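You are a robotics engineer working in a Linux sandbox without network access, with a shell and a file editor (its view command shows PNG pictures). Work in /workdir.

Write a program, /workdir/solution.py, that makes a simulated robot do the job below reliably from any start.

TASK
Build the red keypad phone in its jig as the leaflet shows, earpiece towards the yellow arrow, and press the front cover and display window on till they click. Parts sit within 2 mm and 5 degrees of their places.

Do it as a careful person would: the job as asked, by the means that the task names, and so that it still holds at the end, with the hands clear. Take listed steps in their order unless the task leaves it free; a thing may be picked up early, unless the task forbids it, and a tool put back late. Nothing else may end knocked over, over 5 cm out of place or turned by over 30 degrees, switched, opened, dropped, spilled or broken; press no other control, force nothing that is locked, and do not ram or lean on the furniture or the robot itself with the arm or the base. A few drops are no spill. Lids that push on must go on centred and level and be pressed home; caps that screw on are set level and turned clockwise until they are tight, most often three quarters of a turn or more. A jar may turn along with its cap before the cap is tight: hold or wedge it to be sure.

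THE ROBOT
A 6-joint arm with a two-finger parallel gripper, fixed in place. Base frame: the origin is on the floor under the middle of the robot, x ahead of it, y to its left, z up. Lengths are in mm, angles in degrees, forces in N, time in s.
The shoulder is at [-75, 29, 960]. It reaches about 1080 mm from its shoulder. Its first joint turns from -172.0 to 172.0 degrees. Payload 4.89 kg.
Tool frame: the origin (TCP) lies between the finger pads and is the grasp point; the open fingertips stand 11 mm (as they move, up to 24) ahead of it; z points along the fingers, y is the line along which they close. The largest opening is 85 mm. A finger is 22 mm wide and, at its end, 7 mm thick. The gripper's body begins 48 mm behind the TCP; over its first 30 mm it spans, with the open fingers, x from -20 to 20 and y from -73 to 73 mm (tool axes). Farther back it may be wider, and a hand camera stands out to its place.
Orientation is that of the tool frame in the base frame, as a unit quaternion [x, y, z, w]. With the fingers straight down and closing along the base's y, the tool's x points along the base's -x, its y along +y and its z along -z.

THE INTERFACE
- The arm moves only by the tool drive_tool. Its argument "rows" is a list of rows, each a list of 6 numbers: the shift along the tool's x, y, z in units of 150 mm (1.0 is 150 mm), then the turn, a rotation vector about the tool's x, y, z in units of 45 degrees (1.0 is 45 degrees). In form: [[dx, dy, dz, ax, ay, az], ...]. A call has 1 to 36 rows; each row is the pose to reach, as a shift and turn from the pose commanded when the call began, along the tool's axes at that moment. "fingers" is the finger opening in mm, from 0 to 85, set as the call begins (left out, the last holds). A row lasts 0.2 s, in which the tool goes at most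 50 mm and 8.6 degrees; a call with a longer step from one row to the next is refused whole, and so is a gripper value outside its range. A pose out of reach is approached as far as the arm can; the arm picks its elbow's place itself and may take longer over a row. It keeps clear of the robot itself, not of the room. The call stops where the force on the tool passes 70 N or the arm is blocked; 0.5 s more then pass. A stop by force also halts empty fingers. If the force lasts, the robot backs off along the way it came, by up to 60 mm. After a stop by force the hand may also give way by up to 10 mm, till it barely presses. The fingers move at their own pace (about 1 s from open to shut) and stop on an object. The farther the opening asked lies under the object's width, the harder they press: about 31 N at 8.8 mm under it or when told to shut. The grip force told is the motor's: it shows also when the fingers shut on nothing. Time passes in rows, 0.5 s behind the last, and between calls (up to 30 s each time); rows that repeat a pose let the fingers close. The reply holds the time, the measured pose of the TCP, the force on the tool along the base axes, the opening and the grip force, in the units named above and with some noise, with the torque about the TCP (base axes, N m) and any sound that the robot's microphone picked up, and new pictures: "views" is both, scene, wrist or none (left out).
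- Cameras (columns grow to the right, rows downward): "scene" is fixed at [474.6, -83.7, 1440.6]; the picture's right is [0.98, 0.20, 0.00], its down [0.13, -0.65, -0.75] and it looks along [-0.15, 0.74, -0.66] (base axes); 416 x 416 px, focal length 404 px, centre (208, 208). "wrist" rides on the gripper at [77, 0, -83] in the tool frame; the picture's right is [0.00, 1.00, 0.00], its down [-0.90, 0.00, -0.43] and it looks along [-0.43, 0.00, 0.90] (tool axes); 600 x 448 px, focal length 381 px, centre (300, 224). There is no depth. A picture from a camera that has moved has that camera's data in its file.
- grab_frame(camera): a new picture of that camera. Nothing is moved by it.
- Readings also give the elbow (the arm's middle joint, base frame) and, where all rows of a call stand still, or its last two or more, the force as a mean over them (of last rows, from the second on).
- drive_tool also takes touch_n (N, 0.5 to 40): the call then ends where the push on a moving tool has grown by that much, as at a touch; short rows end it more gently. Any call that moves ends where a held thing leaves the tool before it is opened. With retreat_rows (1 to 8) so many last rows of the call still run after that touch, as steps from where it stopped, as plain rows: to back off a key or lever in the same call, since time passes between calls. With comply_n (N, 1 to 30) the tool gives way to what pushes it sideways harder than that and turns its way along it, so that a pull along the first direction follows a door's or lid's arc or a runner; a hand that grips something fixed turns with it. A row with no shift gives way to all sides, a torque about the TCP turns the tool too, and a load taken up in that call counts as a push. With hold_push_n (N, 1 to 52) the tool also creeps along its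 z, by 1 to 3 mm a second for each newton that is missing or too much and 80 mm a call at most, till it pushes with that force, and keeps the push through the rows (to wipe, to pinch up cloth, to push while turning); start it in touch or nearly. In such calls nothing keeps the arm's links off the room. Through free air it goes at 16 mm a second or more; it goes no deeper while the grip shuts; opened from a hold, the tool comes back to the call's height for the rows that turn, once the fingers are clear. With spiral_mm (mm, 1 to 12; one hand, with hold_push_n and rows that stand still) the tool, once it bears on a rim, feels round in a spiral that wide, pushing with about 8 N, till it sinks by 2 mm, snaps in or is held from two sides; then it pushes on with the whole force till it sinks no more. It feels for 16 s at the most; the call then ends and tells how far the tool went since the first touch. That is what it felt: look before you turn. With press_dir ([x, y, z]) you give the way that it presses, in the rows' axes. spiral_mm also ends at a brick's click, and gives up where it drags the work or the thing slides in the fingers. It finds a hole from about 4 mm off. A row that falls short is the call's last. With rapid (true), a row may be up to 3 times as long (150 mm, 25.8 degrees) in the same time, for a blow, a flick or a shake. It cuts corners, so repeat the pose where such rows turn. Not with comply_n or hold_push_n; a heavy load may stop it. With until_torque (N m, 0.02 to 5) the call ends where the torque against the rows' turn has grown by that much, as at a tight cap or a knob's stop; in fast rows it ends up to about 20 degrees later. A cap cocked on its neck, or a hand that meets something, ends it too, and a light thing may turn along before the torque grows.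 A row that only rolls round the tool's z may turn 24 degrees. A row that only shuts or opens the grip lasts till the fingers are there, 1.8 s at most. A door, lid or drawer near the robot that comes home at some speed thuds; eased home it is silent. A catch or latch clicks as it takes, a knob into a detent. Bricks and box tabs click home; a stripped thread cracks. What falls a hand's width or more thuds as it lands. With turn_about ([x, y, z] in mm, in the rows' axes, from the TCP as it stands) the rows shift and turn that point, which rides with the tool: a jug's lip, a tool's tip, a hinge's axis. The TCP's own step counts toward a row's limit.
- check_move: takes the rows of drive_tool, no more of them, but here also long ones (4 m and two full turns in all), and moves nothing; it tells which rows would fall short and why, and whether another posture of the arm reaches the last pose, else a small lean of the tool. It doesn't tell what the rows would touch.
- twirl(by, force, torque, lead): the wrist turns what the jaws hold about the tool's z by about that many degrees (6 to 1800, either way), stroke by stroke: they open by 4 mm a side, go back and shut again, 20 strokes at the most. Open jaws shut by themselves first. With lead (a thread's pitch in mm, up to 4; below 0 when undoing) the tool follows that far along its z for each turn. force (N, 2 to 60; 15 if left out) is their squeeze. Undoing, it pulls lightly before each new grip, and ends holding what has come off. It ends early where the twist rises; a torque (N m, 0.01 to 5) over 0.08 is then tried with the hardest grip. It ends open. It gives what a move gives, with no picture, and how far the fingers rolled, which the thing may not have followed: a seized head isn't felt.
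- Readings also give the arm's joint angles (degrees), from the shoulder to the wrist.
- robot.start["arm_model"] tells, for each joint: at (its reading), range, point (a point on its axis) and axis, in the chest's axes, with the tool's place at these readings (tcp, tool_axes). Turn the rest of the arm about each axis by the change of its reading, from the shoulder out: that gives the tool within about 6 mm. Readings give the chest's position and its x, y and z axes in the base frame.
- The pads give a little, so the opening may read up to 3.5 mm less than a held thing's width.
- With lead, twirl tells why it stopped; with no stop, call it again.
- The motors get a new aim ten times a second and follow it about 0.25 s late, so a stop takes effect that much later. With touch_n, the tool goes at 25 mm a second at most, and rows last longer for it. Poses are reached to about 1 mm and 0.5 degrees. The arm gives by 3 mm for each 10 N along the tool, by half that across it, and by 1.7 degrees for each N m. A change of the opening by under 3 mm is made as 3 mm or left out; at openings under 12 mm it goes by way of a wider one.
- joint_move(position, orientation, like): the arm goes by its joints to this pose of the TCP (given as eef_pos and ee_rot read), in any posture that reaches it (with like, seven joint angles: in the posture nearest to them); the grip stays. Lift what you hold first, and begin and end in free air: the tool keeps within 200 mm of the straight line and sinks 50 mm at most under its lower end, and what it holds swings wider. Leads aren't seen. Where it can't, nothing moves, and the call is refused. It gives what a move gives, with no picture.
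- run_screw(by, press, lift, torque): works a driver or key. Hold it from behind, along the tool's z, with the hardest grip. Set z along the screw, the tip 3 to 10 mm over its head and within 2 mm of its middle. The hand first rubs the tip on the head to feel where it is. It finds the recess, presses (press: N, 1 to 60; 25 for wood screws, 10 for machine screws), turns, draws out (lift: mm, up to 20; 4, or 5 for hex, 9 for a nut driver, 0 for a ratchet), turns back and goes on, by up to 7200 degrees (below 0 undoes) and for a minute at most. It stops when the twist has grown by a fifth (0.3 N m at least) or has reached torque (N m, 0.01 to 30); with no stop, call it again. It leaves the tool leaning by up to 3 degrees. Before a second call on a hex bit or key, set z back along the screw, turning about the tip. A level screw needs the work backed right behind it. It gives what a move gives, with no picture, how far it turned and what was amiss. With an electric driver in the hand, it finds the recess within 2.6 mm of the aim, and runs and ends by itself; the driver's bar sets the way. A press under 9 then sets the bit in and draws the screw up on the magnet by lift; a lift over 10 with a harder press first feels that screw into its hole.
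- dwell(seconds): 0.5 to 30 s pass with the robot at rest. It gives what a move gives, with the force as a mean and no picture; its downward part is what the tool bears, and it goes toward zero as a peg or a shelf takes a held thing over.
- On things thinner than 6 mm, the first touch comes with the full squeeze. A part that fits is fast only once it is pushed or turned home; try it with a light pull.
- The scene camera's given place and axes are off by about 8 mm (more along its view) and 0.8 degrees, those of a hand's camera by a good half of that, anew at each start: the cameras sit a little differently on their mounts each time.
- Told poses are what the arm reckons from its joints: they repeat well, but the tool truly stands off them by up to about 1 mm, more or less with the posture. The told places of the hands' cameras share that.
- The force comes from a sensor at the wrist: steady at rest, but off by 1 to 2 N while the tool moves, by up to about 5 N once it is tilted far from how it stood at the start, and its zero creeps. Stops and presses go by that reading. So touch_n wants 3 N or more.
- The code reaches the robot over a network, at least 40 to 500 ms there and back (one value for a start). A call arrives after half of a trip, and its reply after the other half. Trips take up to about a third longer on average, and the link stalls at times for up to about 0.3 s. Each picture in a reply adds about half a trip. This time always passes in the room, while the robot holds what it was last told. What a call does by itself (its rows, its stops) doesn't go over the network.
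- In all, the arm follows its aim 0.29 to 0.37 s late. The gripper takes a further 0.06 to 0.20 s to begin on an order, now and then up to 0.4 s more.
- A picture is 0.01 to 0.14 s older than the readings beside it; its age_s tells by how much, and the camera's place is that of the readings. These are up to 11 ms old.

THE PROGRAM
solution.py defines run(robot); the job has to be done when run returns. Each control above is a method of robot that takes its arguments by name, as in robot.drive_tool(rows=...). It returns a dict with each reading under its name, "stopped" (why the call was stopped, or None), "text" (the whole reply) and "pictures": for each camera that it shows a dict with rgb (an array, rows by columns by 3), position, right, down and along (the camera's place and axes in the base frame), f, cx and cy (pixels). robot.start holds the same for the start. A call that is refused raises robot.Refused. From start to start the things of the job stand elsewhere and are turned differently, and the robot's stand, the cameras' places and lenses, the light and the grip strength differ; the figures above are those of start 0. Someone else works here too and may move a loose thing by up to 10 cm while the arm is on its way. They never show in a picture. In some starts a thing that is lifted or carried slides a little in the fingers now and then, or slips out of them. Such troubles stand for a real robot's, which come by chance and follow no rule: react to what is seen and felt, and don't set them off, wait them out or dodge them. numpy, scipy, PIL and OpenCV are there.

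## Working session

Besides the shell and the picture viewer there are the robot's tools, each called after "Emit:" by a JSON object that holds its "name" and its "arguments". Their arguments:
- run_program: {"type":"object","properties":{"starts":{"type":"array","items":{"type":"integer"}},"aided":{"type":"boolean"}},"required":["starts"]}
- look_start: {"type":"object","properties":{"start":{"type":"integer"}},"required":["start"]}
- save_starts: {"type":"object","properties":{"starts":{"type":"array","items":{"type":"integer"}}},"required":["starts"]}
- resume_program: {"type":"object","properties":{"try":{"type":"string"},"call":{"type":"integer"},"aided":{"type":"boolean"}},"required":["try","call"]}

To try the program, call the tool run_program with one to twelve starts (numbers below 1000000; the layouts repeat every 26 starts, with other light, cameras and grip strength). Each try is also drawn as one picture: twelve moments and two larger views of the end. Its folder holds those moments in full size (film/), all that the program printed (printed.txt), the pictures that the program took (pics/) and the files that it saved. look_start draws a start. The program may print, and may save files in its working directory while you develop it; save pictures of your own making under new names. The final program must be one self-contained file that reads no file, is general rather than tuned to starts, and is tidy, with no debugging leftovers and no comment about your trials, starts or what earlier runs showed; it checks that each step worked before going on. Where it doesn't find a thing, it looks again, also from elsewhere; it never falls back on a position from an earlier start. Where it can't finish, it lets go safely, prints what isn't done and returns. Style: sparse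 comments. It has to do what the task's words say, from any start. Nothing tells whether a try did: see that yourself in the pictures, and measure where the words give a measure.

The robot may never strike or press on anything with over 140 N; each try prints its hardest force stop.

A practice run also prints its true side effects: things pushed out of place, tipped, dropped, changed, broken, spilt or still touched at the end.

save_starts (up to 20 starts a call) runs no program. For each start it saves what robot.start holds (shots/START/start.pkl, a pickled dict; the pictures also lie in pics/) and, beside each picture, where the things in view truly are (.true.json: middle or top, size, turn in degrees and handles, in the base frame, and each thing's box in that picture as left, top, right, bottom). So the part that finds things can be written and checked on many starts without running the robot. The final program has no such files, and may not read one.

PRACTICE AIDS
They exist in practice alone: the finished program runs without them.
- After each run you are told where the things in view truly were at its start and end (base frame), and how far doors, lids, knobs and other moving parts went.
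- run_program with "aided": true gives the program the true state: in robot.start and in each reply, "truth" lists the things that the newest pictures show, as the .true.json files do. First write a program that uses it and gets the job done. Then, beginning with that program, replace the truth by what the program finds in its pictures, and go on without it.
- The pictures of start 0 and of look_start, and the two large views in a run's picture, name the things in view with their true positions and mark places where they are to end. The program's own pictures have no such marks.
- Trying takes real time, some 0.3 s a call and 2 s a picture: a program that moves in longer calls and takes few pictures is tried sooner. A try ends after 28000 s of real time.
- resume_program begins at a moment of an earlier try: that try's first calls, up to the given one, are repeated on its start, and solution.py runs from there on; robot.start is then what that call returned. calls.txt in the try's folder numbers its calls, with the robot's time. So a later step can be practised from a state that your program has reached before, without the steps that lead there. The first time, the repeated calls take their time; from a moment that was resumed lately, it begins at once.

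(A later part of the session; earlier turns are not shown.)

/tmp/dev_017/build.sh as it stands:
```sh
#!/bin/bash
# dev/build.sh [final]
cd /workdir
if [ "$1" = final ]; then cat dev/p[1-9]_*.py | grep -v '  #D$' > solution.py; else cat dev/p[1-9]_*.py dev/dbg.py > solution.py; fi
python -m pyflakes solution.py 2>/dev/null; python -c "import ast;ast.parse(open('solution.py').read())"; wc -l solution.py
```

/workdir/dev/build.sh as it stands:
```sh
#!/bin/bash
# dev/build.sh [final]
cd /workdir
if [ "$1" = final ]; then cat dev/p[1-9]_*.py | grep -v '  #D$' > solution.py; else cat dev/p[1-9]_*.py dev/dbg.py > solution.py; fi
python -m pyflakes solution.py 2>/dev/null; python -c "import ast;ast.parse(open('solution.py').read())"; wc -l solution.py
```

```bash
cd /workdir && sed -n 280,575p dev/p4_job.py
```

```text
        if self.vacated(pose, 5) and pose[2, 3] < self.jig[2, 3] + STAND - 1.5:
            return False
        spots, enough = place(pose, shape.spots), 2 if self.vacated(pose, 20) else 1.3
        for view, change in self.changes:
            shown = spots[view.visible(spots, self.things())]
            if len(shown) > len(spots) / 4 and view.sample(view.project(shown)[None], change).mean() > enough:
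                return True
        return False

    def staged(self, pose):
        return self.spot is not None and norm(pose[:3, 3] - self.spot[:3, 3]) < 35

    def buried(self, shape, pose):
        """Whether a pose would put much of a part inside the jig or the phone."""
        points = place(pose @ frame(z=shape.size[2] / 2 - 0.5), SQUARE * (shape.size / 2 - 1))
        relief = Relief(self.things(), pose[:3, 3], shape.size.max(), self.hand.table)
        return (relief.under(points, 0) > points[:, 2]).mean() > 0.3

    def merit(self, step, shape, seen):
        """How far to trust a fit; a small part is easily mistaken away from its stand and its seat."""
        pose = seen.pose
        if seen.support < 0.4 or seen.colour < 0.4:
            return 0.6 * quality(seen)
        seat = self.seat_of(step)
        usual = self.last is None or any(norm(pose[:3, 3] - where[:3, 3]) < 5
                                         for where in (self.origins.get(step.model, seat), seat))
        if step.model not in OVERTURNED or usual and shape is step.model:
            return quality(seen)
        if not usual and self.buried(shape, pose):
            return 0.0
        doubt = 0.07 * sum(norm(pose[:3, 3] - miss[:3, 3]) < 10 for miss in self.misses)
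        if shape is step.model:
            return quality(seen) - doubt - (0 if self.is_new(shape, pose) else 0.14)
        doubt += 0.03 + 0.003 * tilt_of(pose) + 0.001 * (shape.roll % 90)
        return quality(seen) - doubt if self.is_new(shape, pose) else 0.0

    def best_fit(self, step, shape, guess, views, others):
        """The shape's best fit near a guess, with its merit."""
        def laid(pose, loose=shape.roll is None):
            slack = (30, 30, 4, 6, 6, 30) if loose else (30, 30, 2, 1, 1, 30)
            seen = fit(shape, pose, views, slack, others, 3 + shape.size.max() / 30)
            return self.merit(step, shape, seen), seen.pose

        def best(fits):
            return max(fits, key=lambda scored: scored[0])

        heights = self.jig[2, 3] + np.array((TABLE, TRAY, STAND, 5) + ((10, 16) if others else ()))
        fits = [laid(guess)]
        for z in sorted(heights, key=lambda z: abs(z - guess[2, 3])):
            fits += [laid(pose) for _, pose in search(shape, views[0], z, 1 + 2 * (shape.roll is not None),
                                                      guess[:3, 3], 30)]
            if best(fits)[0] > SURE:
                break
        else:
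            start = best(fits)[1]
            fits += [laid(start @ turned_about(middle(shape, np.eye(4)), (*tilt, 0)), True)
                     for tilt in np.r_[disc(12, sides=4), disc(24, sides=8)]]
        pose = best(fits)[1]
        return best(fits + [laid(pose), laid(pose @ frame(yaw=shape.period / 2))])

    def laid_out(self):
        """The yaw of a round part, which is kept as it was laid out, square to the key mat beside it."""
        return yaw_of((self.hits(KEYS, self.survey, (STAND,)) + [self.jig])[0] if self.last is None else self.last)

    def inspect(self, step, guess):
        """The shape that the part shows and its pose, from two close views of a place, if it is there."""
        model, others = step.model, []
        near = self.on_jig(guess, 15)
        square = yaw_of(self.jig) if near or model.period else self.laid_out()
        guess = nearest_alike(model, guess, square)
        yaw = yaw_of(self.jig) - 90 if near else yaw_of(guess) + step.turn
        if abs(wrap(yaw - self.facing(guess[:3, 3]))) > 100:
            yaw += 180
        distance = max(160 + 0.3 * model.size.max(), 0 if near else 188 + self.jig[2, 3] - guess[2, 3])
        views = [self.look_at(middle(model, guess), yaw, distance, aside=aside) for aside in (-42, 42)]
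        if near:
            views = [self.registered(view, [(model, guess)]) for view in views]
            self.follow(step.onto, views, [(model, guess)])
            others = self.things()
        self.close_views = views
        fits = {model: self.best_fit(step, model, guess, views, others)}
        if fits[model][0] < SURE and (self.changes or self.staged(guess)):
            for shape in OVERTURNED.get(model, ()):
                fits[shape] = self.best_fit(step, shape, guess, views, others)
        shape = max(fits, key=lambda shape: fits[shape][0])
        merit, pose = fits[shape]
        log('  inspect', ps(pose), 'q%.2f' % merit, place(inverse(self.jig), pose[:3, 3]), shape.roll, np.array([m for m, _ in fits.values()]))  #D
        if merit < 0.25:
            return None, None
        z = min(self.jig[2, 3] + np.array([TABLE, TRAY, STAND]), key=lambda z: abs(z - pose[2, 3]))
        if not near and abs(z - pose[2, 3]) < 1.6 and np.radians(tilt_of(pose)) * shape.size[:2].min() < 1.2:
            pose = fit(shape, level(pose, 0.6 * z + 0.4 * pose[2, 3]), views, (3, 3, 0.02, 0.05, 0.05, 3), reach=1).pose
        return shape, nearest_alike(shape, pose, square if shape is model or self.spot is None else yaw_of(self.spot))

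    def locate(self, step, afresh):
        for guess in self.guesses(step.model, afresh):
            shape, pose = self.inspect(step, guess)
            if shape:
                if self.last is None:
                    self.origins[step.model] = pose
                self.last = pose
                return shape, pose
        return None, None

    # ---- taking

    def can_work(self, tool):
        """Whether the arm reaches a pose and the air above it, with wrist and camera clear of the leaflet."""
        _, y, z = place(inverse(self.jig) @ tool, ((0, 0, -WRIST_TO_TCP), (95, 0, -65))).T
        clear = (y + (70, 0) < 110 + 0.7 * z).all()
        return clear and all(self.hand.reaches(shifted(tool, (0, 0, up))) for up in (0, 25))

    def can_take(self, pose, grasp):
        return self.can_work(pose @ grasp.tool)

    def final_grasps(self, step, shape):
        """The grasps with which a part can be put in its seat or, if it lies overturned, be turned over."""
        if shape is not step.model:
            return [grasp_at(90, (0, 0), 0.5, shape.size[0], TURN_FROM, True)]
        backs = (0, 12, 24) if shape.size[1] > 100 else (0,)
        grasps = [grasp_at(step.turn, np.add(step.aside, (0, -back)), step.tip - 0.1 * abs(lean), step.span, lean, True)
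                  for lean in (0, -2, 2, -4, 4, -5, 5, -6, 6, -8, 8, -10, 10) for back in backs]
        grasps = [grasp for grasp in grasps if self.can_take(self.seat_of(step), grasp)]
        if not grasps:
            raise Trouble('its seat is out of reach')
        return [grasp for grasp in grasps if abs(grasp.lean) <= max(4, abs(grasps[0].lean))]

    def other_grasps(self, step, shape):
        """Grasps that only serve to bring a part to a free spot, in one list for each width gripped."""
        size, tip = shape.size[:2], max(0.5, shape.size[2] / 2 - 2.5)
        if shape is step.model:
            size = size + step.span - size[int(step.turn % 180 == 0)]
            tip = step.tip if shape.size[2] > 7 else min(step.tip, 0.5)
        for across in (0, 90) if shape.period else range(0, 180, 15):
            along, span = size if across == 0 else size[::-1]
            limit = max(along / 2 + 7 if along < 30 else 0.35 * along, 10) if shape.period else 10
            if span < 60:
                tools = [tool_on_part(0, (0, 0), tip, span, lean) for lean in LEANS]
                moves = [frame(yaw=turn) @ frame(x) for turn in (across, across + 180)
                         for x in np.linspace(-limit, limit, 15 if shape.period else 9)]
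                yield [Grasp(move @ tool, span, lean, False) for move in moves for tool, lean in zip(tools, LEANS)]

    def rated(self, shape, pose, grasps, relief):
        """Grasps of one width, raised clear of what stands round the part, each with its merit."""
        span, tools = grasps[0].span, np.array([grasp.tool for grasp in grasps])
        ahead = tools[0, :3, :3] @ (0, 1, 0)
        across = np.cross(ahead, (0, 0, 1))
        half = abs(across @ shape.size) / 2 - 0.5 if shape.period else 1.5
        depths = np.arange(0.1, min(shape.size[2], 5), 0.2)
        section = np.linspace(-half, half, 2 * max(round(half / 1.5), 1) + 1)[:, None, None] * across
        section = place(pose, section + (shape.size[2] - depths)[:, None] * (0, 0, 1))
        tools = pose @ tools
        local = np.einsum('ncdk,nkj->ncdj', section - tools[:, None, None, :3, 3], tools[:, :3, :3])
        off_centre = np.abs(local[:, :, 0, 0].mean(1)) / max(half, 10)
        effort = 0.008 * np.abs([grasp.lean for grasp in grasps]) + 0.3 * off_centre

        def depth(rise):
            raised = local - (rise[:, None] * tools[:, 2, :3])[:, None, None]
            held = 0.2 * ((np.abs(raised[..., 0]) < 10.5) & (raised[..., 2] < finger_reach(span))).sum(2)
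            return np.minimum(held[:, 2:], held[:, :-2]).max(1)

        for play, tight in ((11, 0), (6, 0.05), (3, 0.2)):
            points = np.einsum('nij,mj->nmi', tools[:, :3, :3], finger_points(span, play)) + tools[:, None, :3, 3]
            rises = [(relief.under(points, margin) + 0.2 - points[..., 2]).max(1).clip(0) for margin in (1, 2.5)]
            deep, safe = map(depth, rises)
            low = points[..., 2] < points[..., 2].min(1, keepdims=True) + 3
            doubt = sum((relief.overlap(points, marks) * low).sum(1) for marks in self.blocked)
            merits = np.interp(deep, (0, 2, 3, 5), (-12, 1, 3.2, 3.6)) + 0.15 * safe.clip(0, 3) - effort - tight - doubt
            merits += grasps[0].final * np.where(rises[0] < 0.3, 1.2, 0.5)
            for grasp, rise, held, merit in zip(grasps, rises[0], deep, merits):
                tool = grasp.tool.copy()
                tool[:3, 3] += rise * pose[2, :3]
                yield grasp._replace(tool=tool, play=play, depth=held, merit=merit)

    def covered(self, grid, shape, pose):
        """Where the close views show a parts board, or anything else, on the table beside a part."""
        points = np.dstack([grid, np.full(grid.shape[:2], self.hand.table + 1)])
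        votes = sum(view.visible(points.reshape(-1, 3), [(JIG, self.jig), (shape, pose)]).reshape(grid.shape[:2])
                    * np.where(self.bare(view, points, 0.9), -1, 1) for view in self.close_views)
        return (votes > 0) & (np.abs(place(inverse(pose), points)[..., :2]) > shape.size[:2] / 2 + 1).any(-1)

    def bystanders(self, shape, pose):
        """The emptied stands, and the parts still to be fitted that the close views show near a part."""
        found = [(stand_model(model), at) for model, at in self.origins.items() if model not in (SHELL, COVER)]
        for model in (step.model for step in STEPS if step.model not in self.built and step.model.name != shape.name):
            radius = (model.size.max() + shape.size.max()) / 2 + 35
            _, guess = seek(model, self.close_views[0], self.jig[2, 3] + np.array((TRAY, STAND)),
                            around=pose[:3, 3], radius=radius)
            if guess is not None and not lies_within(shape, pose, guess, 2):
                seen = fit(model, guess, self.close_views, (30, 30, 4, 2, 2, 30), [(shape, pose)], 4)
                log('    by', model.name, place(inverse(self.jig), seen.pose[:3, 3]), quality(seen))  #D
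                found += [(model, seen.pose)] if quality(seen) > 0.3 else []
        return found

    def relief_round(self, shape, pose, reach):
        astray = self.blocked or not (self.vacated(pose, 5) or self.staged(pose))
        things = self.things() + (self.bystanders(shape, pose) if astray and not self.on_jig(pose) else [])
        floor = pose[2, 3] - np.abs(pose[2, :2]) @ shape.size[:2] / 2
        low = floor < self.jig[2, 3] + STAND - 3
        relief = Relief(things, pose[:3, 3], reach, floor if low else self.jig[2, 3] + TRAY)
        if floor < self.hand.table + 3:
            relief.lift(self.covered(relief.grid[..., :2], shape, pose), self.jig[2, 3] + TRAY + 0.3)
        return relief

    def best_grasp(self, step, shape, pose, final=True):
        """The grasp within reach that gets the best hold on a part where it lies."""
        ways, finals = list(self.other_grasps(step, shape)), self.final_grasps(step, shape)
        if final and shape is step.model:
            ways.append(finals)
        elif final and self.staged(pose) and not self.blocked and self.can_take(pose, finals[0]):
            ways = [finals]
        relief = self.relief_round(shape, pose, shape.size.max() / 2 + 35)
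        rated = [grasp for way in ways for grasp in self.rated(shape, pose, way, relief)]
        for grasp in sorted(rated, key=lambda grasp: -grasp.merit):
            if self.can_take(pose, grasp):
                log('  grasp', twist(inverse(FINGERS_DOWN) @ grasp.tool)[:3], 'yaw', yaw_of(grasp.tool), *grasp[1:])  #D
                return grasp
        raise Trouble('it is out of reach')

    def fit_held(self, model, view, others, shift, turn, reach):
        """Fits the held part, with its slack given along and about the tool's axes."""
        axes = np.abs(self.held[:3, :3].T)
        return fit(model, view.tool @ self.held, [view], np.r_[axes @ shift, axes @ turn], others, reach)

    def take(self, model, pose, grasp):
        hand, others = self.hand, self.things() if self.on_jig(pose, 15) else []
        above = (0, 0, 19 - min(grasp.depth, 5))
        self.go(shifted(pose @ grasp.tool, above), fingers=grasp.span + grasp.play, rest=2)
        seen = fit(model, pose, [hand.look()], (3, 3, 0.05, 0.2, 0.2, 2), others, 2.5)
        log('  before', twist(inverse(pose) @ seen.pose), 's%.2f c%.2f v%.2f' % seen[1:4])  #D
        if seen.support < 0.35 or seen.colour < 0.2:
            self.misses.append(pose)
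            raise Trouble('it is no longer where it was seen')
        pose = seen.pose
        goal = pose @ grasp.tool
        hand.travel(shifted(goal, above), rest=0)
        if hand.lower_to(goal[2, 3], 2.5) > max(1.3, grasp.depth - 2):
            raise Trouble('something is in the way of the fingers')
        x, _, z, _, pitch, _ = twist(inverse(hand.pose) @ pose @ grasp.tool)
        self.held = rigid((x, 0, z), (0, pitch, 0)) @ inverse(grasp.tool)
        if not hand.grip(grasp.span):
            log('  missed', hand.opening, hand.reading['grip_force'])  #D
            self.misses.append(pose)
            raise Trouble('the fingers missed it')
        if hand.opening > grasp.span + 0.9:
            hand.holding = False
            raise Trouble('the fingers caught something else with it')
        view = hand.look()
        self.held = shifted(self.held, (0, 0, (inverse(view.tool) @ pose)[2, 3] - self.held[2, 3]))
        seen = self.fit_held(model, view, others, (2, 0.12, 0.05), (0.2, 0.4, 0.3), 2.5)
        log('  gripped', hand.opening, hand.reading['grip_force'], twist(inverse(view.tool) @ seen.pose @ grasp.tool), 's%.2f c%.2f v%.2f' % seen[1:4])  #D
        self.held, self.clearness = inverse(view.tool) @ seen.pose, seen.support
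        hand.rise(8, pace=4, rest=0, touch_n=15)

    def carry(self, goal):
        """Brings the held part to a pose, over everything that lies on the table."""
        hand = self.hand
        top = max(self.jig[2, 3] + 20, goal[2, 3])
        way = [hand.within_reach(shifted(p, (0, 0, max(0, top - p[2, 3]))) @ inverse(self.held), p[:3, 3])
               for p in (hand.aim @ self.held, goal)]
        hand.travel(*way, goal @ inverse(self.held), pace=30)

    def free_spot(self, step, shape, grasp):
        """A bare place on the table before the jig, from which the part can be taken as it has to be held."""
        view = self.look_down(place(self.jig, (0, -180, TABLE)))

        def clutter(spot):
            points = place(spot, SQUARE * (shape.size / 2 + (22 if shape is step.model else 40)))
            odd = ~(self.bare(view, points) & view.visible(points, []))
            return odd.mean() + norm(spot[:3, 3] - self.jig[:3, 3]) / 1e4

        final = self.final_grasps(step, shape)[0]
        yaws = (0, 45, -45, 90, -90) if shape is step.model else (50, 65, 80)
        spots = [self.jig @ frame(x, y, TABLE, yaw) for yaw in yaws
                 for y in (-140, -165, -190, -215, -240) for x in (0, -25, 25, -50, 50)]
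        spots = [spot for spot in spots if self.can_take(spot, grasp) and self.can_take(spot, final)]
        if not spots:
            raise Trouble('there is no place to set it down')
        self.spot = min(spots, key=clutter)
        log('  spot', twist(inverse(self.jig) @ self.spot), clutter(self.spot))  #D
        return self.spot

    def set_down(self, pose):
        self.carry(shifted(pose, (0, 0, 14)))
        self.hand.lower(20)
        self.last = level(self.hand.pose @ self.held, self.jig[2, 3] + TABLE)
        self.hand.let_go()

    def turn_over(self, shape, pose):
        """Gives the held part nearly a quarter turn, always the same way round, and lets it tip the rest."""
        self.set_down(level(pose) @ turned_about(middle(shape, np.eye(4)), (TURN_TO - TURN_FROM, 0, 0)))

    def ways_out(self, step, shape, pose, relief):
        """The ways to slide a part, the best first: free to go, not yet tried in vain, and ending in a good hold."""
        here, size, grasps = pose[:3, 3], shape.size.max(), list(self.other_grasps(step, shape))
        in_vain = [way / norm(way) * (-1 if (here - start) @ way > way @ way / 3 else 1) for start, way in self.drags]
```

```bash
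cd /workdir && cat dev/p2_vision.py; cat dev/dbg.py
```

```text
# ------------------------------------------------------------------ vision

CAMERA_ON_TOOL = rigid((76.9, 0, -83.1), (0, -25.47, 0)) @ frame(yaw=90)
Fit = namedtuple('Fit', 'pose support colour seen stiffness')
FREE = (30, 30, 30, 30, 30, 30)


class View:
    """A picture with its camera's pose; told is that pose before the mount's correction."""

    def __init__(self, picture, mount=np.eye(4), opening=None):
        axes = np.c_[picture['right'], picture['down'], picture['along']]
        self.told = rigid(picture['position'], Rotation.from_matrix(axes).as_rotvec(degrees=True))
        self.camera = self.told @ mount
        self.tool = self.told @ inverse(CAMERA_ON_TOOL)
        self.fingers = [] if opening is None else [finger_model(opening)]
        self.rgb = picture['rgb'].astype(np.float32)
        self.f, self.centre = picture['f'], np.array([picture['cx'], picture['cy']]) - 0.5

    def project(self, points):
        local = place(inverse(self.camera), points)
        return self.f * local[..., :2] / np.maximum(local[..., 2:], 1.0) + self.centre

    def ground(self, pixels, z):
        rays = np.c_[(np.asarray(pixels) - self.centre) / self.f, np.ones(len(pixels))] @ self.camera[:3, :3].T
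        return self.camera[:3, 3] + rays * (z - self.camera[2, 3]) / np.minimum(rays[:, 2:], -0.2)

    def sample(self, pixels, image=None, how=cv2.INTER_CUBIC):
        grid = pixels.reshape(-1, pixels.shape[-2], 2).astype(np.float32)
        out = cv2.remap(self.rgb if image is None else image, grid, None, how, borderMode=cv2.BORDER_REPLICATE)
        return out.reshape(*pixels.shape[:-1], -1)

    def smooth_colours(self, points):
        return self.sample(self.project(points), cv2.GaussianBlur(self.rgb, (0, 0), 1.5))

    def inside(self, pixels, margin=3):
        return ((pixels > margin) & (pixels < np.array(self.rgb.shape[1::-1]) - 1 - margin)).all(-1)

    def visible(self, points, things):
        free = self.inside(self.project(points))
        for model, pose in things + [(fingers, self.tool) for fingers in self.fingers]:
            start = place(inverse(pose), points)
            ray = place(inverse(pose), self.camera[:3, 3]) - start
            for normals, limits in model.blocks:
                rate = ray @ normals.T
                rate[np.abs(rate) < 1e-9] = 1e-9
                cross = (limits - 0.04 - start @ normals.T) / rate
                enter = np.where(rate < 0, cross, 0).max(1).clip(0)
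                free &= enter >= np.where(rate > 0, cross, 1).min(1)
        return free


def likeness(rgb, tint):
    """How well colours match a named one, from 0 to 1."""
    def hue(colour):
        log = np.log(np.maximum(colour, 0) + 10.0)
        return log[..., 0] - log[..., 1], log[..., 2] - log[..., 1]
    (a, b), (a0, b0) = hue(rgb), hue(np.array(COLOURS[tint], np.float32))
    light = rgb.mean(-1)
    amiss = np.log((light.clip(*BRIGHTNESS.get(tint, (45, 175))) + 25) / (light.clip(0) + 25))
    return np.exp(-0.5 * (((a - a0) ** 2 + (b - b0) ** 2) / (0.15 + 0.22 * np.hypot(a0, b0)) ** 2 + (amiss / 0.2) ** 2))


def edge_field(rgb, blur):
    """Edge strength from 0 to 1 as a vector at twice the angle of the edge's normal."""
    image = cv2.GaussianBlur(np.sqrt(np.maximum(rgb, 0) + 8.0), (0, 0), blur)
    gx, gy = cv2.Sobel(image, -1, 1, 0, scale=0.125), cv2.Sobel(image, -1, 0, 1, scale=0.125)
    field = np.dstack([(gx * gx - gy * gy).sum(2), 2 * (gx * gy).sum(2)])
    return field / (np.linalg.norm(field, axis=2, keepdims=True) + (0.22 / blur) ** 2)


def search(model, view, z, count=3, around=None, radius=np.inf):
    """Best level poses of a model that lies with its bottom at height z, as (score, pose)."""
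    top = z + model.ends[model.upper, 0, 2].mean()
    height = view.camera[2, 3] - top
    step = max(model.size.max() / 80, 0.5, 0.8 * height / view.f)
    rows, cols = view.rgb.shape[:2]
    corners = view.ground([(0, 0), (cols, 0), (0, rows), (cols, rows)], top)[:, :2]
    reach = norm(model.size[:2]) / 2
    middle = view.ground([view.centre], top)[0, :2] if around is None else np.asarray(around)[:2]
    radius = min(radius, 0.85 * height)
    low, high = np.maximum(corners.min(0), middle - radius), np.minimum(corners.max(0), middle + radius)
    if (high - low < 2 * step).any():
        return []
    pad = int(reach / step) + 2
    xs, ys = (np.arange(-pad, int((b - a) / step) + pad) * step + a for a, b in zip(low, high))
    ground = np.dstack([*np.meshgrid(xs, ys), np.full((len(ys), len(xs)), top)])
    pixels = view.project(ground)
    source = cv2.GaussianBlur(view.rgb, (0, 0), max(0.3, 0.4 * step * view.f / height))
    flat = view.sample(pixels, source, cv2.INTER_LINEAR)
    coarse = ground[::4, ::4]
    seen = view.visible(coarse.reshape(-1, 3), []).reshape(coarse.shape[:2]).astype(np.uint8)
    seen = cv2.erode(np.kron(seen, np.ones((4, 4), np.uint8))[:len(ys), :len(xs)], np.ones((5, 5))) > 0
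    field = edge_field(flat, 0.8)
    edges = [np.where(seen, cv2.dilate(field @ np.float32([np.cos(a), np.sin(a)]), np.ones((2, 2))), np.float32(0.3))
             for a in np.arange(12) * np.pi / 6]
    tints = {t: np.where(seen, likeness(flat, t), 0.3).astype(np.float32) for t in set(model.tints)}
    ends = model.ends[model.upper][:, :, :2]
    length = np.linalg.norm(ends[:, 1] - ends[:, 0], axis=1)
    ends = ends[np.searchsorted(np.cumsum(length), (np.arange(70) + 0.5) / 70 * length.sum())]
    bearing = np.degrees(np.arctan2(*(ends[:, 1] - ends[:, 0]).T[::-1])) + 90
    turns = np.arange(0, model.period or 1, np.degrees(1.8 * step / reach))
    shape = (len(ys) - 2 * pad, len(xs) - 2 * pad)
    best, best_turn = np.zeros(shape, np.float32), np.zeros(shape, np.float32)

    def mean_at(maps, points, turn):
        total = np.zeros(shape, np.float32)
        for image, (i, j) in zip(maps, np.round(points @ frame(yaw=turn)[:2, :2].T / step).astype(int) + pad):
            total += image[j:j + shape[0], i:i + shape[1]]
        return total / len(points)

    for turn in turns:
        score = mean_at([edges[k] for k in np.round((bearing + turn) / 15).astype(int) % 12], ends.mean(1), turn)
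        score *= mean_at([tints[t] for t in model.tints], model.spots[:, :2], turn)
        best_turn[score > best] = turn
        best = np.maximum(best, score)
    found = []
    for _ in range(count):
        j, i = np.unravel_index(best.argmax(), shape)
        found.append((float(best[j, i]), frame(xs[i + pad], ys[j + pad], z, best_turn[j, i])))
        cv2.circle(best, (int(i), int(j)), int(model.size[:2].min() / 2 / step), 0, -1)
    return found


def seek(model, view, heights, **where):
    found = [hit for z in heights for hit in search(model, view, z, 1, **where)]
    return max(found, key=lambda hit: hit[0], default=(0.0, None))


def distinct(hits, apart):
    """The poses of the hits, best first, without those close to a better one."""
    poses = []
    for _, pose in sorted(hits, key=lambda hit: -hit[0]):
        if all(norm(pose[:2, 3] - other[:2, 3]) > apart for other in poses):
            poses.append(pose)
    return poses


def change_map(before, after, z):
    """How much each pixel differs from an earlier view from nearly the same pose, over a table at height z."""
    rows, cols = after.rgb.shape[:2]
    points = after.ground(np.dstack(np.meshgrid(np.arange(cols), np.arange(rows))).reshape(-1, 2), z)
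    gaps = [np.sqrt(after.rgb + 8) - np.sqrt(old.clip(0) + 8)
            for old in (before.rgb, before.sample(before.project(points).reshape(rows, cols, 2)))]
    gaps = [np.linalg.norm(cv2.GaussianBlur(gap - np.median(gap, (0, 1)), (0, 0), 1.2), axis=2) for gap in gaps]
    return cv2.GaussianBlur(np.minimum(*gaps), (0, 0), 1.5)


def clear_edges(model, pose, view, others):
    """Which edge pieces a view shows, and a weight that is low where another edge runs close by."""
    ends = place(pose, model.ends)
    things = [(model, pose)] + others
    faces = (np.cross(ends[:, 1] - ends[:, 0], pose[:3, 2]) * (view.camera[:3, 3] - ends[:, 0])).sum(1) > 0
    shown = np.flatnonzero(~(faces & model.rims) & view.visible(ends[:, 0] * 0.85 + ends[:, 1] * 0.15, things)
                           & view.visible(ends[:, 0] * 0.15 + ends[:, 1] * 0.85, things))
    pixels = view.project(ends[shown])
    run = pixels[:, 1] - pixels[:, 0]
    length = np.linalg.norm(run, axis=1) + 1e-9
    run /= length[:, None]
    gap = pixels.mean(1)[None] - pixels.mean(1)[:, None]
    along = np.abs((gap * run[:, None]).sum(2))
    across = np.abs(gap[..., 0] * run[:, None, 1] - gap[..., 1] * run[:, None, 0])
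    close = (np.abs(run @ run.T) > 0.95) & (along < 0.55 * length[:, None]) & (across > 0.4) & (across < 2.5)
    return shown, np.minimum(length, 10) / 10 * np.where(close.any(1), 0.25, 1.0)


def measure(model, pose, view, shown, reach):
    """Per edge piece: how a twist of the pose moves it in the picture, and offsets and merits of edges nearby."""
    ends = place(pose, model.ends[shown])
    pixels = view.project(ends)
    run = pixels[:, 1] - pixels[:, 0]
    normal = np.c_[run[:, 1], -run[:, 0]] / (np.linalg.norm(run, axis=1, keepdims=True) + 1e-9)
    offsets = np.arange(-reach - 1.5, reach + 1.6, 0.5)
    along = pixels[:, :1] + np.linspace(0.12, 0.88, 5)[:, None] * run[:, None]
    profile = view.sample(along[:, :, None] + offsets[:, None] * normal[:, None, None]).mean(1)
    slope = (profile[:, 3:-1] - profile[:, 1:-3]) * 0.5 + (profile[:, 4:] - profile[:, :-4]) * 0.25
    steps = model.steps[shown]
    contrast = np.where(steps.any(1)[:, None], (slope * steps[:, None]).sum(2), np.linalg.norm(slope, axis=2))
    left, mid, right = contrast[:, :-2], contrast[:, 1:-1], contrast[:, 2:]
    offsets = offsets[3:-3] + (0.25 * (right - left) / np.maximum(2 * mid - left - right, 1e-6)).clip(-0.3, 0.3)
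    mid = np.where((mid > left) & (mid >= right) & (mid > 2.5), mid, 0)
    merit = mid / (mid + 6 + 0.15 * mid.max(1, keepdims=True))
    strongest = np.argsort(-merit, axis=1)[:, :2 + int(reach) // 2]
    points = ends.mean(1)
    local = place(inverse(view.camera), points)
    gradient = np.c_[normal, -(normal * local[:, :2]).sum(1) / local[:, 2]] * view.f / local[:, 2:]
    gradient = gradient @ view.camera[:3, :3].T
    rows = np.c_[gradient @ pose[:3, :3], np.radians(np.cross(points - pose[:3, 3], gradient)) @ pose[:3, :3]]
    return rows, np.take_along_axis(offsets, strongest, 1), np.take_along_axis(merit, strongest, 1)


def settle(rows, offsets, merits, prior, pull, starts):
    """From each starting twist, matches pieces to edges and solves, in turn; gives the best twist and its support."""
    steps = starts
    outer = (rows[:, :, None] * rows[:, None]).reshape(-1, 36)
    for scale in (2.0, 1.5, 1.1, 0.8, 0.7, 0.7)[0 if len(starts) > 1 else 2:]:
        gaps = (offsets[None] - (steps @ rows.T)[..., None]).astype(np.float32)
        closeness = merits.astype(np.float32) * np.exp(-0.5 * (gaps / scale) ** 2)
        pick = closeness.argmax(2)[..., None]
        weight = np.take_along_axis(closeness, pick, 2)[..., 0] / 0.5 ** 2
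        gap = np.take_along_axis(gaps, pick, 2)[..., 0]
        stiffness = (weight @ outer).reshape(-1, 6, 6) + np.diag(prior)
        steps = steps + np.linalg.solve(stiffness, ((weight * gap) @ rows + prior * (pull - steps))[..., None])[..., 0]
    best = np.argmax(weight.sum(1) * 0.7 ** 2 - 0.5 * (prior * (steps - pull) ** 2).sum(1))
    return steps[best], weight[best] * 0.5 ** 2, stiffness[best]


def fit(model, pose, views, slack, others=(), reach=2.0, anchor=None):
    """Lays a model's edges on those in the views, up to reach (mm) away; slack ties it to the anchor pose."""
    anchor = pose if anchor is None else anchor
    slack = np.array(slack, float)
    scale = max(view.f / norm(view.camera[:3, 3] - pose[:3, 3]) for view in views)
    arm = np.radians(norm(model.size[:2]) / 2)
    spread = np.minimum(2 * slack, reach * np.array([1, 1, 1, 0.4 / arm, 0.4 / arm, 0.6 / arm]))
    random = np.random.default_rng(0)
    for share, tries in ((1, 250), (0.35, 30), (0, 1), (0, 1)):
        shown = [(view, *clear_edges(model, pose, view, list(others))) for view in views]
        shown = [entry for entry in shown if len(entry[1]) > 3]
        if not shown:
            return Fit(pose, 0.0, 0.0, 0.0, np.eye(6))
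        pixels = round(2.5 + 1.2 * share * reach * scale)
        rows, offsets, merits = map(
            np.concatenate, zip(*[measure(model, pose, view, pieces, pixels) for view, pieces, _ in shown]))
        weight = np.concatenate([entry[2] for entry in shown])
        starts = random.uniform(-1, 1, (tries, 6)) * spread * share
        starts[0] = 0
        step, agreement, stiffness = settle(rows, offsets, merits * weight[:, None], slack ** -2,
                                            twist(inverse(pose) @ anchor), starts)
        pose = pose @ rigid(step[:3], step[3:])
    seen = sum(model.upper[entry[1]].sum() for entry in shown) / model.upper.sum() / len(views)
    return Fit(pose, agreement.sum() / weight.sum(), colour_match(model, pose, views, others), seen, stiffness)


def colour_match(model, pose, views, others=()):
    """How well the model's colours show, from 0 to 1; the worst of them counts most."""
    spots, tints, scores = place(pose, model.spots), np.array(model.tints), {}
    for view in views:
        shown = view.visible(spots, list(others))
        colours = view.sample(view.project(spots)[None])[0]
        for tint in set(tints[shown]):
            scores.setdefault(tint, []).extend(likeness(colours[shown & (tints == tint)], tint))
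    if not scores:
        return 0.0
    mean = np.concatenate(list(scores.values())).mean()
    return float(np.sqrt(mean * min((sum(each) + mean) / (len(each) + 1) for each in scores.values())))


def calibrate(sightings, height):
    """The wrist camera's offset from its told place and the pose of a level model at a known height."""
    first = sightings[0][1].pose
    measured = []
    for view, seen in sightings:
        to_camera = inverse(view.camera) @ seen.pose
        wobble = adjoint(inverse(to_camera))
        spread = np.linalg.inv(seen.stiffness) + wobble @ np.diag((0.12 ** 2,) * 3 + (0.02 ** 2,) * 3) @ wobble.T
        measured.append((view.told, to_camera, np.linalg.cholesky(np.linalg.inv(spread)).T))

    def unpack(x):
        return rigid(x[:3], x[3:6]), frame(*first[:3, 3], yaw_of(first)) @ rigid(x[6:9], x[9:])

    def residuals(x):
        offset, where = unpack(x)
        return np.concatenate([scale @ twist(inverse(told @ offset @ to_camera) @ where)
                               for told, to_camera, scale in measured]
                              + [x[:3] / 6, x[3:6], x[9:11] / 0.1, [(where[2, 3] - height) / 0.1]])

    solution = least_squares(residuals, np.zeros(12), loss='soft_l1', f_scale=2.0)
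    return *unpack(solution.x), float(np.sqrt(np.mean(solution.fun ** 2)))


import pickle as _pk, time as _time
np.set_printoptions(precision=2, suppress=True, linewidth=220)
def ps(p): return '[%7.2f %7.2f %7.2f | %5.2f %5.2f %7.2f]'%(*p[:3,3],np.degrees(np.arcsin(p[2,1])),-np.degrees(np.arcsin(p[2,0])),yaw_of(p))
def fs(f): return ps(f.pose)+' s%.2f c%.2f v%.2f'%f[1:4]
_N=[0,0]
_print=print
def log(*a):
    with open('log.txt','a') as f: _print('c%d p%d'%tuple(_N),*[('%.2f'%x if isinstance(x,float) else x) for x in a],file=f)
def print(*a):
    _print(*a)
    with open('log.txt','a') as f: _print(*a,file=f)
def sounds(h): return [l for l in h.reading['text'].split('\n') if not l.startswith(('time_s','eef_pos','ee_rot','ft_force','torque','width','grip_force','joint','elbow','chest','mean force'))]
class _Count:
    def __init__(s,r): s._r=r; s.start=r.start; s.Refused=r.Refused; s.w=85
    def __getattr__(s,k):
        f=getattr(s._r,k)
        def g(**a):
            out=f(**a);_N[0]+=1
            s.w=out.get('width',s.w)
            if out.get('pictures'): _N[1]+=1; _W.append(s.w)
            t=[l for l in out['text'].split('\n') if 'sound' in l.lower() or 'heard' in l.lower()]
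            if t: log('   SOUND',t)
            return out
        return g
_W=[]
_run=run
def run(robot):
    t=_time.process_time()
    try: _run(_Count(robot))
    finally:
        log('cpu',_time.process_time()-t); _pk.dump(_W,open('widths.pkl','wb'))

def dump(job,step):
    if job.robot.start['time_s']>0: return
    _pk.dump(dict(call=_N[0],mount=job.hand.mount,jig=job.jig,built={m.name:p for m,p in job.built.items()},aim=job.hand.aim,
        survey=[{k:(v.astype(np.uint8) if k=='rgb' else v) for k,v in x.__dict__.items() if k!='fingers'} for x in job.survey],
        arm=job.robot.start['arm_model'],chest=job.robot.start['chest position'],reading={k:v for k,v in job.hand.reading.items() if k!='pictures'}),
        open('state%d.pkl'%[s.model.name for s in STEPS].index(step.model.name),'wb'))
def restore(robot,path):
    st=_pk.load(open(path,'rb'));robot=_Count(robot)
    robot.start={**st['reading'],**robot.start,'arm_model':st['arm'],'chest position':st['chest']}
    job=Job(robot);job.hand.mount=st['mount'];job.jig=st['jig'];job.hand.aim=st['aim'];job.hand.table=job.jig[2,3]+TABLE;job.hand.resync(1.5,.6)
    names={s.model.name:s.model for s in STEPS};job.built={names[k]:p for k,p in st['built'].items()}
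    for d in st['survey']:
        v=View.__new__(View);v.__dict__.update(d);v.rgb=v.rgb.astype(np.float32);v.fingers=[finger_model(85)];job.survey.append(v)
    return job
```

```bash
cd /workdir && dev/build.sh final && cp solution.py dev/final_062.py && awk 'length>120' solution.py | wc -l && grep -n "log(\|dump(\|#D\|pickle\|open(" solution.py; sed -n 1,60p solution.py
```

```text
1653 solution.py
0
466:        log = np.log(np.maximum(colour, 0) + 10.0)
470:    amiss = np.log((light.clip(*BRIGHTNESS.get(tint, (45, 175))) + 25) / (light.clip(0) + 25))
1072:        off = np.log((view.smooth_colours(points).clip(0) + 10) / (table + 10))
"""Builds the keypad phone in its jig, guided by the wrist camera."""
from collections import namedtuple
from itertools import product

import cv2
import numpy as np
from scipy.optimize import least_squares
from scipy.spatial.transform import Rotation

# ---------------------------------------------------------------- geometry


def frame(x=0.0, y=0.0, z=0.0, yaw=0.0):
    return rigid((x, y, z), (0, 0, yaw))


def rigid(shift=(0, 0, 0), turn=(0, 0, 0)):
    pose = np.eye(4)
    pose[:3, :3] = Rotation.from_rotvec(turn, degrees=True).as_matrix()
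    pose[:3, 3] = shift
    return pose


def inverse(pose):
    out = np.eye(4)
    out[:3, :3] = pose[:3, :3].T
    out[:3, 3] = -pose[:3, :3].T @ pose[:3, 3]
    return out


def place(pose, points):
    return np.asarray(points, float) @ pose[:3, :3].T + pose[:3, 3]


def shifted(pose, shift):
    return rigid(shift) @ pose


def twist(pose):
    """Shift (mm) and rotation vector (degrees) of a pose."""
    return np.r_[pose[:3, 3], Rotation.from_matrix(pose[:3, :3]).as_rotvec(degrees=True)]


def adjoint(pose):
    """Carries a small twist from a pose's own axes to its parent's."""
    axes = pose[:3, :3]
    return np.block([[axes, np.radians(np.cross(pose[:3, 3], axes.T).T)], [np.zeros((3, 3)), axes]])


def yaw_of(pose):
    return np.degrees(np.arctan2(pose[1, 0], pose[0, 0]))


def tilt_of(pose):
    return np.degrees(np.arccos(np.clip(pose[2, 2], -1, 1)))


def wrap(angle):
    return (angle + 180.0) % 360.0 - 180.0
```

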